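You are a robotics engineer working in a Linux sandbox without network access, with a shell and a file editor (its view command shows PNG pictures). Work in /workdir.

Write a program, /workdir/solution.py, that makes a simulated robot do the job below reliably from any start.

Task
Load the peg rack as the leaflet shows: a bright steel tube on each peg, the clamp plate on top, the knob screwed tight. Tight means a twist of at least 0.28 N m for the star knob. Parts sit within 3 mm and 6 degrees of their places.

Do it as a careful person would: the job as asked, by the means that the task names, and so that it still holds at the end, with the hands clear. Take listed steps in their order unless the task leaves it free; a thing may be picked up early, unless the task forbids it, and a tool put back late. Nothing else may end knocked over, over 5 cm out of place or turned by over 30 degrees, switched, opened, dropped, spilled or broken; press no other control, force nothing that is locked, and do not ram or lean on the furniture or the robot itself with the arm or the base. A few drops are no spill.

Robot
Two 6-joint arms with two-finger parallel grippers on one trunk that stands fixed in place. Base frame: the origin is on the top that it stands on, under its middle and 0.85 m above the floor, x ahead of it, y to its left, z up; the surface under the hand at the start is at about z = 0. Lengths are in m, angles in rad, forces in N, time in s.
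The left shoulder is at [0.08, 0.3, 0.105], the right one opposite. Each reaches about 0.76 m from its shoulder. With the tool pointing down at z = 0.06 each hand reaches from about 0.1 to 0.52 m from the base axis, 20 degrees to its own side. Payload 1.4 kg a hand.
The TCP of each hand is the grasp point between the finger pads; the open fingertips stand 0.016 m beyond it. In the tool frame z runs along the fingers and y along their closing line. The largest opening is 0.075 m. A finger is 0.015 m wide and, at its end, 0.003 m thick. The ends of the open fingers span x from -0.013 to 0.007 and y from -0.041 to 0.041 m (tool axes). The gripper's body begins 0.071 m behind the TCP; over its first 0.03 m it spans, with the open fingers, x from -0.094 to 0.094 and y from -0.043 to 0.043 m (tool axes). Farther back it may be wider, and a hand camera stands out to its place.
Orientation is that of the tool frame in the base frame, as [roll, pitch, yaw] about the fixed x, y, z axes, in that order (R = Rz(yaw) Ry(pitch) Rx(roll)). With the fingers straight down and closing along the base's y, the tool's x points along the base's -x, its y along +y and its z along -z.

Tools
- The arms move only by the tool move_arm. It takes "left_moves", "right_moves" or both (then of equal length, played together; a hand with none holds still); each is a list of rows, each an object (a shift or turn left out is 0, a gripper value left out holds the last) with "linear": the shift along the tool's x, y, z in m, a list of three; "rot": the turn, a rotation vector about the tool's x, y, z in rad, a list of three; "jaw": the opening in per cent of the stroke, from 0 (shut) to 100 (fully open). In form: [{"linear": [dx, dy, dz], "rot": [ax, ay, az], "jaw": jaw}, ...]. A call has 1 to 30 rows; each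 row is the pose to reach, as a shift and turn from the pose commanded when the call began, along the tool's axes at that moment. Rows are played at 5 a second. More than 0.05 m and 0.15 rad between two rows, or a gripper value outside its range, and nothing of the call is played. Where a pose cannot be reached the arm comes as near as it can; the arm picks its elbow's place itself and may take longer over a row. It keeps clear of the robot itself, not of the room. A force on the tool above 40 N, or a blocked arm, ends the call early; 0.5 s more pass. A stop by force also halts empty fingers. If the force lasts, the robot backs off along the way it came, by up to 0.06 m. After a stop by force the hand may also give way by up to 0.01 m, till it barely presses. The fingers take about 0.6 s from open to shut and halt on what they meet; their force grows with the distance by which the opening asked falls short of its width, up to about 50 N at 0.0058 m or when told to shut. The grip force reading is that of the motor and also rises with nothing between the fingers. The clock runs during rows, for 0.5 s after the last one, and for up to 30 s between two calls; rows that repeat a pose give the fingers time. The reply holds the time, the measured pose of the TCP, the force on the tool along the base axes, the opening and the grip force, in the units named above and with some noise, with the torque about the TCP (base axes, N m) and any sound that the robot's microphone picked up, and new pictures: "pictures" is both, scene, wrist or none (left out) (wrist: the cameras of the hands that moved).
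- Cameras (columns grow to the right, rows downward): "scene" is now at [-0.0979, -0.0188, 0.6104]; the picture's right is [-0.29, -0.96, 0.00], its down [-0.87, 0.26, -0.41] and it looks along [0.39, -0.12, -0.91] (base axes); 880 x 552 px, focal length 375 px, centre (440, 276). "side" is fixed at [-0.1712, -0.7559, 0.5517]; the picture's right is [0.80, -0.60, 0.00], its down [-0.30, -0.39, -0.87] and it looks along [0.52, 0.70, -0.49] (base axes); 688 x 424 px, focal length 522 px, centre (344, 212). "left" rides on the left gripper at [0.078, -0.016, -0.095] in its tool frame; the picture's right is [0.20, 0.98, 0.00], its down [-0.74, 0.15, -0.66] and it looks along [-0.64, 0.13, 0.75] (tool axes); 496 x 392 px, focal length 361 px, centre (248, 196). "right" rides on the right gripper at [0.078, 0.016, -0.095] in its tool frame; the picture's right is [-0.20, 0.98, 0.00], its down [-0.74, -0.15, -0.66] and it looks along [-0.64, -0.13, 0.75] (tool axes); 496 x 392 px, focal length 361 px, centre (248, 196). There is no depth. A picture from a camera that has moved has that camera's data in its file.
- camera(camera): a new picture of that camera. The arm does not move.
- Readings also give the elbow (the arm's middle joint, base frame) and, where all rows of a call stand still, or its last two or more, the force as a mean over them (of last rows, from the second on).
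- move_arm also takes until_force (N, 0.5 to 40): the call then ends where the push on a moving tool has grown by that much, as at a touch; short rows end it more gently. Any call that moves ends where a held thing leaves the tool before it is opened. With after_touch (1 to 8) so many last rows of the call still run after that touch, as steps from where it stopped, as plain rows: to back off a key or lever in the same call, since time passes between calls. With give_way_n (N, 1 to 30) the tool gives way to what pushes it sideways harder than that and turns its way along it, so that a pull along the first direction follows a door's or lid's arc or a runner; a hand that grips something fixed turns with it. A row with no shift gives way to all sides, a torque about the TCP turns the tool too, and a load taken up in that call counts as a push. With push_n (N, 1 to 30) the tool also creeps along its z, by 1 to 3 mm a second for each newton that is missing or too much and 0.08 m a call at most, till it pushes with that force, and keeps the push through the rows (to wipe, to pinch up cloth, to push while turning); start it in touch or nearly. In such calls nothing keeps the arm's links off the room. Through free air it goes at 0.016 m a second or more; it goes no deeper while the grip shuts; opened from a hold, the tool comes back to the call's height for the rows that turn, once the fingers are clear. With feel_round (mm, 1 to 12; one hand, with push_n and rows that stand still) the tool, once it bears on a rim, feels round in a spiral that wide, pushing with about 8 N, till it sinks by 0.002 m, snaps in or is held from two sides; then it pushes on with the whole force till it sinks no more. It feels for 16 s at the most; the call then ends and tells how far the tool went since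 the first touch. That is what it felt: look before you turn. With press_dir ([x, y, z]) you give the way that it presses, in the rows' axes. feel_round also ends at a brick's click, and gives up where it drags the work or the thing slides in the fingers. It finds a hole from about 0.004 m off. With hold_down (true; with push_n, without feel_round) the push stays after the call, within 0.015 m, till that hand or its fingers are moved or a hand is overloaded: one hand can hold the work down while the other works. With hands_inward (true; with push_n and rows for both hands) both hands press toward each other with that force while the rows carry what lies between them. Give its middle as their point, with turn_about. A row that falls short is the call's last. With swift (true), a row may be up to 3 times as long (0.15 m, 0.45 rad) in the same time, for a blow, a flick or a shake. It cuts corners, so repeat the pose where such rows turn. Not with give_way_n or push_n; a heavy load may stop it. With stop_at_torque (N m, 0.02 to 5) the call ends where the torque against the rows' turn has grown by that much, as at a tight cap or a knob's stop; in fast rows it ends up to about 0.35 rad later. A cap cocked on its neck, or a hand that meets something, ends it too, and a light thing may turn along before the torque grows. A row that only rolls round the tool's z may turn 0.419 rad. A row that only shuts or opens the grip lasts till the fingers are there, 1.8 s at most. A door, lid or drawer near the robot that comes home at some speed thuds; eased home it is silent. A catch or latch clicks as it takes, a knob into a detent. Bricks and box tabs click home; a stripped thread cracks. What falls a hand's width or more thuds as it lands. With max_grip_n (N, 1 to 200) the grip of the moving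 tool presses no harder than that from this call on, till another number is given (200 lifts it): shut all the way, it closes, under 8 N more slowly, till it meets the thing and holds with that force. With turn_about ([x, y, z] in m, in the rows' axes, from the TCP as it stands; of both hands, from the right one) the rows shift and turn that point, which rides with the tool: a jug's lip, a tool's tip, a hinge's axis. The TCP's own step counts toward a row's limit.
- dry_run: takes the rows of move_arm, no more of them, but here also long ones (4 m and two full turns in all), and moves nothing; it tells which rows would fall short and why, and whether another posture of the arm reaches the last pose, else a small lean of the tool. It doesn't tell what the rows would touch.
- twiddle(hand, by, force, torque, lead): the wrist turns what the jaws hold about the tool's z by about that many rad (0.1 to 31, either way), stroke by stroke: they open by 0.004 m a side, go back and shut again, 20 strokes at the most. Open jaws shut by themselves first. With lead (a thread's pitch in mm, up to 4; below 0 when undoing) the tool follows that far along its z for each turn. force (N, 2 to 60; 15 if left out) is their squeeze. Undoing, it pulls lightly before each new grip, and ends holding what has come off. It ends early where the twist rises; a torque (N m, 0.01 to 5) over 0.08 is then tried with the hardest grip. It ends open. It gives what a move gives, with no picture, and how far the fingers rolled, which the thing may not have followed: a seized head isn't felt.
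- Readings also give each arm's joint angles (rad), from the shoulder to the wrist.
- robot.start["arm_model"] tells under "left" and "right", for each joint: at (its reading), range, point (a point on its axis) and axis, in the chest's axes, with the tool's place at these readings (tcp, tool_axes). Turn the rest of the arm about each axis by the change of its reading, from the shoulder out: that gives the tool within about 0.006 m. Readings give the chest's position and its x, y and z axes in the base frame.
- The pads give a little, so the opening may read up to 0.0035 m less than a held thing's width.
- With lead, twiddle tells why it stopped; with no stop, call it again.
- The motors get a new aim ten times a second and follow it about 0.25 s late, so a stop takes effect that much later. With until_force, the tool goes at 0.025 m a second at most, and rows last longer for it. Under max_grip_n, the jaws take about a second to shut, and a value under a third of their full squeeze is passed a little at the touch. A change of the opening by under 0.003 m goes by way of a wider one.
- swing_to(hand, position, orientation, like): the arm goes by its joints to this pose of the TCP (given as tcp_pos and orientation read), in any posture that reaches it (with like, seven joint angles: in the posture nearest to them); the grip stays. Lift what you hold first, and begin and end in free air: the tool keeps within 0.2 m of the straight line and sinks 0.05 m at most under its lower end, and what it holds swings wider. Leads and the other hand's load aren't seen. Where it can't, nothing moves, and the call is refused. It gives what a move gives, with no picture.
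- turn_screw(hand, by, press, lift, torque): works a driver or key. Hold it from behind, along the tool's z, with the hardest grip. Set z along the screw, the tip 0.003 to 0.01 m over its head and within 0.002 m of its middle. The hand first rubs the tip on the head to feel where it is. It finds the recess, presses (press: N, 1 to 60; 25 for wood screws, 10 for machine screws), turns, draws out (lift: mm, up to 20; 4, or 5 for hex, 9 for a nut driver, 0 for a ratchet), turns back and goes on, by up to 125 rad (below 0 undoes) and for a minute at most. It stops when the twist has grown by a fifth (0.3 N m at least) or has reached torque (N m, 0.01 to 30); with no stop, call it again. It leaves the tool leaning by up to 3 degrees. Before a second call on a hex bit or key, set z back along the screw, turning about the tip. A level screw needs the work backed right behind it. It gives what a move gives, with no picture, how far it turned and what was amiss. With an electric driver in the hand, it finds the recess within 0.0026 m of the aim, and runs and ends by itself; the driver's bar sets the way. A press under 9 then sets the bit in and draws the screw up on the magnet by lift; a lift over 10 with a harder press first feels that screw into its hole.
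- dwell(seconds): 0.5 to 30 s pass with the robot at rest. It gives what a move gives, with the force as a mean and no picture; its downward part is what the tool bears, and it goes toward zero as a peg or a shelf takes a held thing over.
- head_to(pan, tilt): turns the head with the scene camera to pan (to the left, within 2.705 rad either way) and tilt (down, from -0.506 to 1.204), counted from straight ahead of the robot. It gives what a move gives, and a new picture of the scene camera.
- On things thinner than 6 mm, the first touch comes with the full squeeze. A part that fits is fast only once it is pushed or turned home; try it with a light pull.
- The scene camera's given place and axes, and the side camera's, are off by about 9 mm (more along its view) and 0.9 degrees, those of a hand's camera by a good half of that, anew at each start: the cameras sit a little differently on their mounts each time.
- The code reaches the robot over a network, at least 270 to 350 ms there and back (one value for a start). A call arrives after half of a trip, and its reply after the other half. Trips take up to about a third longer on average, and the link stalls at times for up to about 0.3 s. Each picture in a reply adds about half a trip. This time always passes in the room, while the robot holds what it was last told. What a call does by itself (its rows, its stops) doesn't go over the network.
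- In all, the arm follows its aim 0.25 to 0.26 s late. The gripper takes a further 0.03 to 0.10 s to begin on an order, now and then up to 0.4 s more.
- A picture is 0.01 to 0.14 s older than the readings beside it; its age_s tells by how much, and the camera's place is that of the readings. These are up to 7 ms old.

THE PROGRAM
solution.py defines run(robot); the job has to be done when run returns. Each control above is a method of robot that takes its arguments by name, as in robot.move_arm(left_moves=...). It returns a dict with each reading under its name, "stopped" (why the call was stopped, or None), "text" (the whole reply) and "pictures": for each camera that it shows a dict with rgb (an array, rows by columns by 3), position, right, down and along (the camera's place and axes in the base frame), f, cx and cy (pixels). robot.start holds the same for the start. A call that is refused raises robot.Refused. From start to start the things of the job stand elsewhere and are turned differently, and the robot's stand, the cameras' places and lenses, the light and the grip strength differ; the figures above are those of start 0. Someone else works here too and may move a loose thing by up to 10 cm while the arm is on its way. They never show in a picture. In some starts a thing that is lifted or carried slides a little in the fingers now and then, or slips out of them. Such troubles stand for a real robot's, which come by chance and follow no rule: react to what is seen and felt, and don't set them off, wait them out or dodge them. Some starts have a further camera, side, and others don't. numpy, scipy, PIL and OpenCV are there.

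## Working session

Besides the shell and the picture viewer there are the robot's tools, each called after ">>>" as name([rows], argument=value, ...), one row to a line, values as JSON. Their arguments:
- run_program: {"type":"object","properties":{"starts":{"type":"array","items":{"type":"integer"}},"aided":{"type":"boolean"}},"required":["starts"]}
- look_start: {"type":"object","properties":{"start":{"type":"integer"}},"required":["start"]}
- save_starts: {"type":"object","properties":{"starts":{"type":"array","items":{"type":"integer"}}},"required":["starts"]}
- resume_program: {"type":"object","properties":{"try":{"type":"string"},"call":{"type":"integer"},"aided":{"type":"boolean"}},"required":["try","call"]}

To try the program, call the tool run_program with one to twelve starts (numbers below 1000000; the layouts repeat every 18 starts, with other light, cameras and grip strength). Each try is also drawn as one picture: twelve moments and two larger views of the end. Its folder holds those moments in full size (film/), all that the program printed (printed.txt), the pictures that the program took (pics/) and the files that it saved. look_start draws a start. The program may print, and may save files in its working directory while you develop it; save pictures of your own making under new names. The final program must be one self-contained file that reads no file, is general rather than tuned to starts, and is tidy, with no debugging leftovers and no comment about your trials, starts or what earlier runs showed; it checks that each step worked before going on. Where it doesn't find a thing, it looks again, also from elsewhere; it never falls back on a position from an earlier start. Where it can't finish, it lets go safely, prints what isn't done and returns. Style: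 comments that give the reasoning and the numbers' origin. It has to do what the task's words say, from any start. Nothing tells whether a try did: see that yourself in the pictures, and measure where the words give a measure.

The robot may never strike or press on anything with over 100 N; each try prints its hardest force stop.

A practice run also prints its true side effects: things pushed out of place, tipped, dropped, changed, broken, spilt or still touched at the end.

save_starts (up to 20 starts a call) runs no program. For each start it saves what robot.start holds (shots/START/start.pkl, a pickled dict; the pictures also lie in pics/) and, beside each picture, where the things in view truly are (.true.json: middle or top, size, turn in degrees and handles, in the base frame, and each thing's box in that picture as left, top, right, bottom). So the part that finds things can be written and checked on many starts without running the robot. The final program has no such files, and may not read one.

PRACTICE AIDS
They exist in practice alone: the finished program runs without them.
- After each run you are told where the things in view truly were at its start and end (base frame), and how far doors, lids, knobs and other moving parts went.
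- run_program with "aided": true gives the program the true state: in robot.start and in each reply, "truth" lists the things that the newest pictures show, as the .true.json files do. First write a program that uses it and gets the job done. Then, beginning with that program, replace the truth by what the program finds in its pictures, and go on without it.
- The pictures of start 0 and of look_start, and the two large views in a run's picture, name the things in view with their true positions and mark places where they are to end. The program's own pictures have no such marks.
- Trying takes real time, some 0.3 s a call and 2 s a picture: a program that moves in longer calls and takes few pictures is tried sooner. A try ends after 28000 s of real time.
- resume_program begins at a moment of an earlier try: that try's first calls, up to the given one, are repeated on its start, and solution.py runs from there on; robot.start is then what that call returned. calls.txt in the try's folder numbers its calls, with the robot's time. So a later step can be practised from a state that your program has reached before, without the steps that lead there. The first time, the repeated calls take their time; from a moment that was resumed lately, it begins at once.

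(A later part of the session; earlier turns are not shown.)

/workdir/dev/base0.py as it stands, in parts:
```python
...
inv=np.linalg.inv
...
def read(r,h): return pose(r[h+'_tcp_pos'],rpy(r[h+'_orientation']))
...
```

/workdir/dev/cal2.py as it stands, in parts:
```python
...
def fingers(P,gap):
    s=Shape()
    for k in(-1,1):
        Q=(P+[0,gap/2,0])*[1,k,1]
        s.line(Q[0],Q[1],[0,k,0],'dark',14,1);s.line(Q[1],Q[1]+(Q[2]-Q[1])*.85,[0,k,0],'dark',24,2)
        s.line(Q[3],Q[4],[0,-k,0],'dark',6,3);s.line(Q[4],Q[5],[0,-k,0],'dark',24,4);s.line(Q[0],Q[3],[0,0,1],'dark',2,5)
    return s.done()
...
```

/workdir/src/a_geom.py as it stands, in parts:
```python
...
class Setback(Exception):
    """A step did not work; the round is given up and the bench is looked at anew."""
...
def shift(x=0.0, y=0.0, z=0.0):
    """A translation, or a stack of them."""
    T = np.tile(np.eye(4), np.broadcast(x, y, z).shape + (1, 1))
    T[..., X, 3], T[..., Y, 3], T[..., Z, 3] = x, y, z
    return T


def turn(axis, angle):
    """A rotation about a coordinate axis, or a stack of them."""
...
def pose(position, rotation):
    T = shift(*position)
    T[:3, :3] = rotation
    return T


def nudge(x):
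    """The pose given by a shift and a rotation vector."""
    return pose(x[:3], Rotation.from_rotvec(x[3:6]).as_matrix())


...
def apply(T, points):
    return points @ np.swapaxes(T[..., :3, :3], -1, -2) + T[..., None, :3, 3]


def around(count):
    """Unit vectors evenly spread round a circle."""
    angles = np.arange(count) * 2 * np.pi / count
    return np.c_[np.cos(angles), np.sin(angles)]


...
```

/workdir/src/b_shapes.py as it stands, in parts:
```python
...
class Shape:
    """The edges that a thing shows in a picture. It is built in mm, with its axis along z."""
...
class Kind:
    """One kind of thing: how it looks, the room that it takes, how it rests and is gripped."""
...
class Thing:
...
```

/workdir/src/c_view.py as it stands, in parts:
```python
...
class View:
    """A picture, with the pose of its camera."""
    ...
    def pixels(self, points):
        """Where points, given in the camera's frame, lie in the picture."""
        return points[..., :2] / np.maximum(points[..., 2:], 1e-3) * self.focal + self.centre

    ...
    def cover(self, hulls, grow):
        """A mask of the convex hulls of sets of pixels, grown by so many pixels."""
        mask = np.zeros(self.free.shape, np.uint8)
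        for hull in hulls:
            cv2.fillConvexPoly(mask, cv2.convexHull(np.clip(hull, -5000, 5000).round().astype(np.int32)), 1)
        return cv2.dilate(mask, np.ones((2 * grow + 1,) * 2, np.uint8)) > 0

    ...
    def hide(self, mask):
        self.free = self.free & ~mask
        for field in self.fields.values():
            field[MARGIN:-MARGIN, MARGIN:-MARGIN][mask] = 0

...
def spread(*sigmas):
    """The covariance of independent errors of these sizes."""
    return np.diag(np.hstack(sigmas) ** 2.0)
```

```bash
cd /workdir/src && cat > e_arm.py <<'E'
# ----------------------------------------------------------------------------------- the arms

# Link lengths and joint ranges are those of robot.start["arm_model"], in the plane of the arm:
# turn, shoulder, elbow, wrist pitch, wrist yaw, roll.
UPPER_ARM, FOREARM, WRIST, TCP = 0.264, (-0.06, 0.245), 0.074, (0.044, 0.0, 0.166)
SHOULDER = (0.02, 0.0, 0.105)
LOWEST = np.array([-2.58, -1.535, 0.035, -1.535, -1.535, -2.059])
HIGHEST = np.array([2.58, 2.059, 3.054, 1.535, 1.535, 2.059])
PARK = np.array([0, -0.85, 0.95, 0.6, 0, 0])          # folded back, out of the head camera's way
# By how much friction makes each joint trail its command, measured by driving it to and fro.
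DRAG = np.array([8, 14, 17, 20, 12, 11]) * 1e-3
STROKE = 0.075
# Corners of a finger's outline: x, distance outward from its gripping face, z (tool axes).
FINGER_BACK = np.array([(5.8, 2.6, 15.6), (5.7, 7.6, -11.8), (5.8, 20.9, -43.9)]) * MM
FINGER_FACE = np.array([(4.8, 0, 15.6), (-7.1, -0.3, 13.5), (-41.9, 1.6, -25.1)]) * MM


def links(q):
    """Frames of forearm, wrist and tool over the arm's foot, for joint angles or a stack of them."""
    q = np.moveaxis(q, -1, 0)
    forearm = turn(Z, q[0]) @ shift(*SHOULDER) @ turn(Y, q[1]) @ shift(z=UPPER_ARM) @ turn(Y, q[2])
    wrist = forearm @ shift(FOREARM[0], 0, FOREARM[1]) @ turn(Y, q[3]) @ shift(z=WRIST)
    return forearm, wrist, wrist @ turn(X, q[4]) @ turn(Z, q[5]) @ shift(*TCP)


def angles_for(T):
    """The joint angles that put the tool at T over the arm's foot; NaN where it is out of reach."""
    centre = T[..., :3, 3] - T[..., :3, :3] @ TCP
    swivel = np.arctan2(centre[..., Y], centre[..., X])
    M = turn(Z, -swivel) @ T
    pitch = np.arctan2(M[..., X, Z], M[..., Z, Z]) % (2 * np.pi)
    out = np.hypot(centre[..., X], centre[..., Y]) - SHOULDER[X] - WRIST * np.sin(pitch)
    up = centre[..., Z] - SHOULDER[Z] - WRIST * np.cos(pitch)
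    length = np.hypot(*FOREARM)
    cosine = (out ** 2 + up ** 2 - UPPER_ARM ** 2 - length ** 2) / (2 * UPPER_ARM * length)
    bend = np.arccos(np.where(abs(cosine) < 0.99, cosine, np.nan))
    shoulder = np.arctan2(out, up) - np.arctan2(length * np.sin(bend), UPPER_ARM + length * cosine)
    elbow = bend - np.arctan2(*FOREARM)
    return np.stack([swivel, shoulder, elbow, pitch - shoulder - elbow,
                     -np.arcsin(np.clip(M[..., Y, Z], -1, 1)), np.arctan2(M[..., Y, X], M[..., Y, Y])], -1)


def finger_shape(gap):
    shape = Shape()
    for side in (-1, 1):
        back, face = ((corners + [0, gap / 2, 0]) * [1, side, 1] for corners in (FINGER_BACK, FINGER_FACE))
        for a, b, outward, count in ((*back[:2], side, 14), (*back[1:], side, 24),
                                     (*face[:2], -side, 6), (*face[1:], -side, 24)):
            for point in np.linspace(a, b, 2 * count + 1)[1::2]:
                shape.marks = np.vstack([shape.marks, [*point, *(b - a), 0, outward, 0, 0, DARK]])
    return shape


def hand_balls(gap):
    """Balls (x, y, z, radius) that fill the hand, from pictures of it; the fingers are wedges."""
    finger = [(x, radius, z, radius) for z, radius, xs in (
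        (14.5, 1.5, (-6, 0, 5)), (5, 2.5, (-13, -4, 4)), (-3, 3, (-19, -8, 3)), (-12, 4, (-26, -12, 2)),
        (-25, 6.5, (-36, -18, 0)), (-40, 10, (-52, -28, -4)), (-60, 14, (-78, -54, -30, -6))) for x in xs]
    finger = np.array(finger) * MM + [0, gap / 2, 0, 0]
    rail = [(x, y, -90, 22) for x in (-76, -44, -12) for y in (-28, 0, 28)]
    motor = [(-44, 0, z, 36) for z in (-120, -150, -185)]
    camera = [(88, -18, -106, 24), (88, 18, -106, 24), (45, 0, -125, 20), (10, 0, -135, 20)]
    return np.r_[finger, finger * [1, -1, 1, 1], np.array(rail + motor + camera) * MM]


WRIST_BALLS = np.array([(-62, 0, 0, 45), (0, 0, -74, 48)]) * MM
FOREARM_BALLS = np.array([(-60, 0, 175, 42), (-60, 0, 105, 42), (-25, 0, 20, 60)]) * MM


class Arm:
    """One arm with its hand camera. Joint angles q are always those that the motors read."""

    def __init__(self, robot, hand):
        self.robot, self.hand, self.side = robot, hand, 1 if hand == "left" else -1
        self.note(robot.start)
        self.command, self.offset, self.way = self.q.copy(), np.zeros(6), np.zeros(6)
        self.foot = shift(0.06, 0.3 * self.side)
        # Errors of the foot's pose and of the joints' zeros. The foot's also take up what the
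        # head camera got wrong, as that sets the frame in which the things are known.
        self.error = np.zeros(12)
        self.doubt = spread([0.012, 0.012, 0.005], [0.015, 0.015, 0.02], [0.015, 0.01, 0.012, 0.03, 0.04, 0.05])
        self.views = 0
        tool = pose(robot.start[hand + "_tcp_pos"],
                    Rotation.from_euler("xyz", robot.start[hand + "_orientation"]).as_matrix())
        self.mount = inv(tool) @ View(robot.start["pictures"][hand]).pose
        self.mount_doubt = spread([0.004, 0.004, 0.006], [0.005] * 3)

    def note(self, reply):
        joints, flip = reply[self.hand + "_joint angles"], -self.side   # the left arm is mirrored
        self.q = np.array([flip * joints[0], joints[1], joints[3], joints[4],
                           flip * (joints[5] - np.pi / 2), flip * joints[6]])
        self.gap, self.reply = reply[self.hand + "_finger_gap"], reply

    def tool(self, q=None, error=None):
        """The true pose of the tool, as well as it is known."""
        error = self.error if error is None else error
        return self.foot @ nudge(error) @ links((self.q if q is None else q) + error[6:])[2]

    def solve(self, T, margin=0.02):
        """The joint angles for true tool poses; NaN where a joint would come too near its stop."""
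        q = angles_for(inv(self.foot @ nudge(self.error)) @ T) - self.error[6:]
        return np.where(((q > LOWEST + margin) & (q < HIGHEST - margin)).all(-1, keepdims=True), q, np.nan)

    def balls(self, q, gap, load=np.zeros((0, 4))):
        """Middles and radii of the balls that fill arm, hand and load at these joint angles."""
        groups = FOREARM_BALLS, WRIST_BALLS, np.r_[hand_balls(gap), load]
        foot = self.foot @ nudge(self.error)
        middles = [apply(foot @ frame, group[:, :3]) for frame, group in zip(links(q + self.error[6:]), groups)]
        return np.concatenate(middles, -2), np.concatenate(groups)[:, 3]

    # Seeing

    def view(self):
        """The picture of the last reply, posed by the calibration and with the fingers masked."""
        view = View(self.reply["pictures"][self.hand])
        if self.gap > 0.07 and self.views < 3:
            self.find_mount(view)
        hulls = []
        for side in (-1, 1):
            (tip, knee, root), face = FINGER_BACK, FINGER_FACE
            middle = [knee, knee * [1, 0, 1], (-0.029, 0, knee[Z])]
            for corners in ([tip, *face[:2]], [root, (0.006, 0.03, -0.075), (0.006, 0, -0.075), (-0.066, 0, -0.055)]):
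                corners = (np.array(corners + middle) + [0, self.gap / 2, 0]) * [1, side, 1]
                hulls.append(view.pixels(apply(inv(self.mount), corners)))
        view.hide(view.cover(hulls, 3))
        view.pose = self.tool() @ self.mount
        return view

    def find_mount(self, view):
        """Measures how the camera sits on the hand, from where it sees the open fingers."""
        shapes, best = [finger_shape(self.gap)], 0.6
        starts = [(x, y, 0, 0, 0, 0) for x in (-0.005, 0, 0.005) for y in (-0.005, 0, 0.005)]
        fits = [view.fit(shapes, lambda x: [inv(self.mount @ nudge(x))], self.mount_doubt, start,
                         (10, 6, 4, 3, 2, 1.5, 1, 1)) for start in starts]
        x, doubt, _, share = max(fits, key=lambda fit: fit[2][0])
        if share[0] > best:
            self.mount, self.mount_doubt = self.mount @ nudge(x), doubt + self.mount_doubt / 10

    def camera_doubt(self):
        """How the camera's pose follows from the errors, and the covariance that they give it."""
        camera = self.tool() @ self.mount
        J = np.array([change(camera, self.tool(error=self.error + step) @ self.mount)
                      for step in 1e-5 * np.eye(12)]).T / 1e-5
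        # What the twelve errors don't explain, the links' sag above all, drifts from pose to pose.
        doubt = self.doubt + spread([0.0005] * 3, [0.0] * 3, [0.001, 0.001, 0.002, 0.003, 0.002, 0.002])
        return J, doubt

    def learn(self, J, doubt, seen, covariance):
        """A Kalman step: a picture has put the camera at this nudge from where it was thought."""
        prior = J @ doubt @ J.T
        gain = doubt @ J.T @ inv(prior)
        self.error = self.error + gain @ seen
        self.doubt = doubt - gain @ (prior - covariance) @ gain.T
        self.views += 1

    # Moving

    def move(self, path=(), gap=None, rest=1, touching=False, look=False):
        """Plays joint angles, one row each, and then rests so many rows.

        Each joint is commanded past its goal by its drag, in the way that it is going, and by
        the offset with which it last came to rest.
        """
        commands, last = [self.command], self.q
        for q in path:
            going = abs(q - last) > 1e-3
            self.way, last = np.where(going, np.sign(q - last), self.way), np.where(going, q, last)
            command = np.clip(q + self.offset + DRAG * self.way, LOWEST, HIGHEST)
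            steps = int(stride(np.array([commands[-1], command]), 0.046, 0.138)[0]) + 1
            commands += list(np.linspace(commands[-1], command, steps + 1)[1:])
        commands = commands[1:] + commands[-1:] * rest
        for first in range(0, len(commands), 30):
            chunk, start = commands[first:first + 30], links(self.command)[2]
            rows = [{"linear": step[:3].tolist(), "rot": step[3:].tolist()}
                    for step in (change(start, T) for T in links(np.array(chunk))[2])]
            if gap is not None:
                for row in rows:
                    row["jaw"] = float(np.clip(100 * gap / STROKE, 0, 100))
            pictures = "wrist" if look and first + 30 >= len(commands) else "none"
            self.note(self.robot.move_arm(**{self.hand + "_moves": rows}, pictures=pictures))
            self.command = chunk[-1]
            if self.reply["stopped"]:
                reason = self.reply["stopped"]
                self.take_over()
                raise Setback(f"the {self.hand} arm was stopped: {reason}")
        if len(path) and not touching:
            self.offset = np.clip(self.command - self.q - DRAG * self.way, -0.04, 0.04)

    def take_over(self):
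        """Rows count from the commanded pose, which isn't told after a stop or the robot's own
        routines. So the arm is sent to where it stands, which makes that pose known again."""
        self.command, self.way = np.clip(self.q + self.offset, LOWEST, HIGHEST), np.zeros(6)
        T = self.foot @ links(self.command)[2]
        self.note(self.robot.swing_to(hand=self.hand, position=T[:3, 3].tolist(),
                                      orientation=Rotation.from_matrix(T[:3, :3]).as_euler("xyz").tolist()))

    def line(self, goal, step=0.008):
        """Joint angles along the straight line from where the tool is to the pose goal."""
        start = self.tool()
        way = change(start, goal)
        count = int(max(norm(way[:3]) / step, norm(way[3:]) / (5 * step))) + 1
        path = self.solve(np.array([start @ nudge(way * k / count) for k in range(1, count + 1)]), -0.02)
        if np.isnan(path).any():
            raise Setback(f"the {self.hand} arm cannot follow a straight line")
        return path

    def settle(self, goal, within, tries=4, **options):
        """Goes to a pose close by and corrects till it is so near."""
        for _ in range(tries):
            self.move(self.line(goal), **options)
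            miss = change(goal, self.tool())
            if norm(miss[:2]) < within and abs(miss[Z]) < 2 * within and norm(miss[3:]) < 0.015:
                break


def stride(path, length, angle):
    """The steps of a joint path, in units of so much way or turn of the tool, whichever is more."""
    T = links(path)[2]
    steps = inv(T[:-1]) @ T[1:]
    turned = np.arccos(np.clip((np.trace(steps, axis1=1, axis2=2) - 2) / 2, -1, 1))
    return np.maximum(norm(steps[:, :3, 3], axis=1) / length, turned / angle)


E
cat > f_plan.py <<'E'
# ----------------------------------------------------------------------------------- planning

# The robot's own mast and the feet of its arms.
TRUNK = Thing(Kind("trunk", None, [(0, 0, 58, 0, 45), (0, 0, 25, 0, 700),
                                    (60, 300, 62, 0, 150), (60, -300, 62, 0, 150)]), np.eye(4))
SPINS = np.arange(36) * np.pi / 18
APPROACH = 0.05     # the hand looks at a part from this far back along its fingers
LIFT = 0.04


def clearances(bench, middles, radii, ignore=()):
    """How far sets of balls stay from the ground, from each known thing and, last, from clutter."""
    near = abs((middles[..., :2] - bench.board[:2, 3]) @ bench.board[:2, :2]) - BOARD_HALF
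    board = np.maximum(near.max(-1), middles[..., Z] - BOARD_TOP)
    gaps = [np.minimum(middles[..., Z], board)]
    for thing in [TRUNK, bench.rack] + bench.mounted + bench.loose:
        if not any(thing is other for other in ignore):
            local, gap = apply(inv(thing.T), middles), np.inf
            for x, y, radius, low, high in thing.kind.bulk:
                out = np.hypot(local[..., X] - x, local[..., Y] - y) - radius
                up = abs(local[..., Z] - (low + high) / 2) - (high - low) / 2
                gap = np.minimum(gap, np.hypot(np.maximum(out, 0), np.maximum(up, 0))
                                 + np.minimum(np.maximum(out, up), 0))
            gaps.append(gap)
    cells = np.moveaxis((middles - [*CELLS[0, 0], 0]) / CELL, -1, 0)
    gaps.append(map_coordinates(bench.distance, cells, order=1, mode="nearest"))
    return np.stack([(gap - radii).min(-1) for gap in gaps], -1)


def crowding(gaps, margin):
    """A cost that is 0 with the margin kept and 1 at a touch, and grows fast beyond."""
    return (np.maximum(1 - gaps / margin, 0) ** 2 + 200 * np.maximum(-gaps, 0)).sum(-1)


def posture_cost(bench, arm, poses, gap, ignore=()):
    """The cost of passing through tool poses (last axis), and the joint angles for them.

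    Clutter is known from one side only and so too large: it costs, but doesn't forbid.
    """
    q = arm.solve(poses, 0.035)
    cost = np.full(q.shape[:-2], np.inf)
    able = ~np.isnan(q).any((-1, -2))
    if able.any():
        gaps = clearances(bench, *arm.balls(q[able], gap), ignore).min(-2)
        room = np.minimum(q[able] - LOWEST, HIGHEST - q[able]).min(-2)
        cramped = (np.maximum(1 - room / 0.2, 0) ** 2).sum(-1)
        cost[able] = np.where(gaps[:, :-1].min(-1) > 0, crowding(gaps, 0.012) + 0.5 * cramped, np.inf)
    return cost, q


def load_balls(kind, held):
    """Balls that fill a part held at this pose in the tool's frame."""
    balls = []
    for x, y, radius, low, high in kind.bulk:
        size = min(radius, max((high - low) / 2, 0.012))
        ring = around(12) * (radius - size) if radius - size > 0.004 else np.zeros((1, 2))
        heights = np.linspace(low + size / 2, high - size / 2, int((high - low) / 0.02) + 1)
        balls += [(x + u, y + v, z, size * 1.1) for u, v in ring for z in heights]
    balls = np.array(balls)
    return np.c_[apply(held, balls[:, :3]), balls[:, 3]]


def route(bench, arm, goal, gap, load=np.zeros((0, 4))):
    """A smooth joint path to goal that keeps clear of everything, timed as rows.

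    It is a Bezier curve whose inner points are found by sampling round the best so far.
    """
    random = np.random.default_rng(0)

    def curves(inner, count):
        t = np.linspace(0, 1, count)[:, None]
        ends = np.broadcast_to([arm.q, goal], inner.shape[:-2] + (2, 6))
        points = np.concatenate([ends[..., :1, :], inner, ends[..., 1:, :]], -2)
        return ([1, 4, 6, 4, 1] * t ** np.arange(5) * (1 - t) ** np.arange(4, -1, -1)) @ points

    def costs(inner):
        middles, radii = arm.balls(curves(inner, 24), gap, load)
        gaps = clearances(bench, middles, radii)
        # Next to the ends the hand is among things by design; from there it must win room.
        way = norm(np.diff(middles[:, :, [5, 3, 0]], axis=1), axis=-1).max(-1)
        margin = 0.025 if arm.views > 1 else 0.045
        crowd = crowding(gaps, margin)
        return (way * (1 + 8 * (crowd[:, 1:] + crowd[:, :-1]))).sum(1), gaps[:, 1:-1, :-1].min((1, 2))

    straight = np.linspace(arm.q, goal, 5)[1:4]
    inner = straight - np.linspace(0, 1.5, 7)[:, None, None] * [0, 0.35, 0, 0.2, 0, 0]   # ever higher arcs
    scatter = np.array([0.15, 0.15, 0.15, 0.2, 0.1, 0.15])
    for attempt in range(8):
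        inner = np.clip(inner, LOWEST + 0.03, HIGHEST - 0.03)
        cost, least = costs(inner)
        best = cost.argmin()
        if attempt > 1 and least[best] > 0.012:
            break
        leaders = inner[np.argsort(cost)[:4]]
        chosen, clear = inner[best], least[best]
        inner = np.r_[leaders, np.repeat(leaders, 8, 0) + scatter * random.normal(size=(32, 3, 6))]
        scatter = scatter * 0.8
    else:
        best = 0
        if clear < -0.003:
            raise Setback(f"no clear way for the {arm.hand} arm")
    path = curves(inner[best], 80)
    # 0.16 m/s at the most, easing in and out over the first and last rows.
    way = np.r_[0, np.cumsum(stride(path, 0.032, 0.11) + 1e-6)]
    speed = np.ones(int(way[-1]) + 4)
    speed[[0, -1]], speed[[1, -2]] = 0.3, 0.65
    marks = np.cumsum(speed) / speed.sum() * way[-1]
    return np.stack([np.interp(marks, way, joint) for joint in path.T], -1)


E
echo
```

```text
(no output)
```

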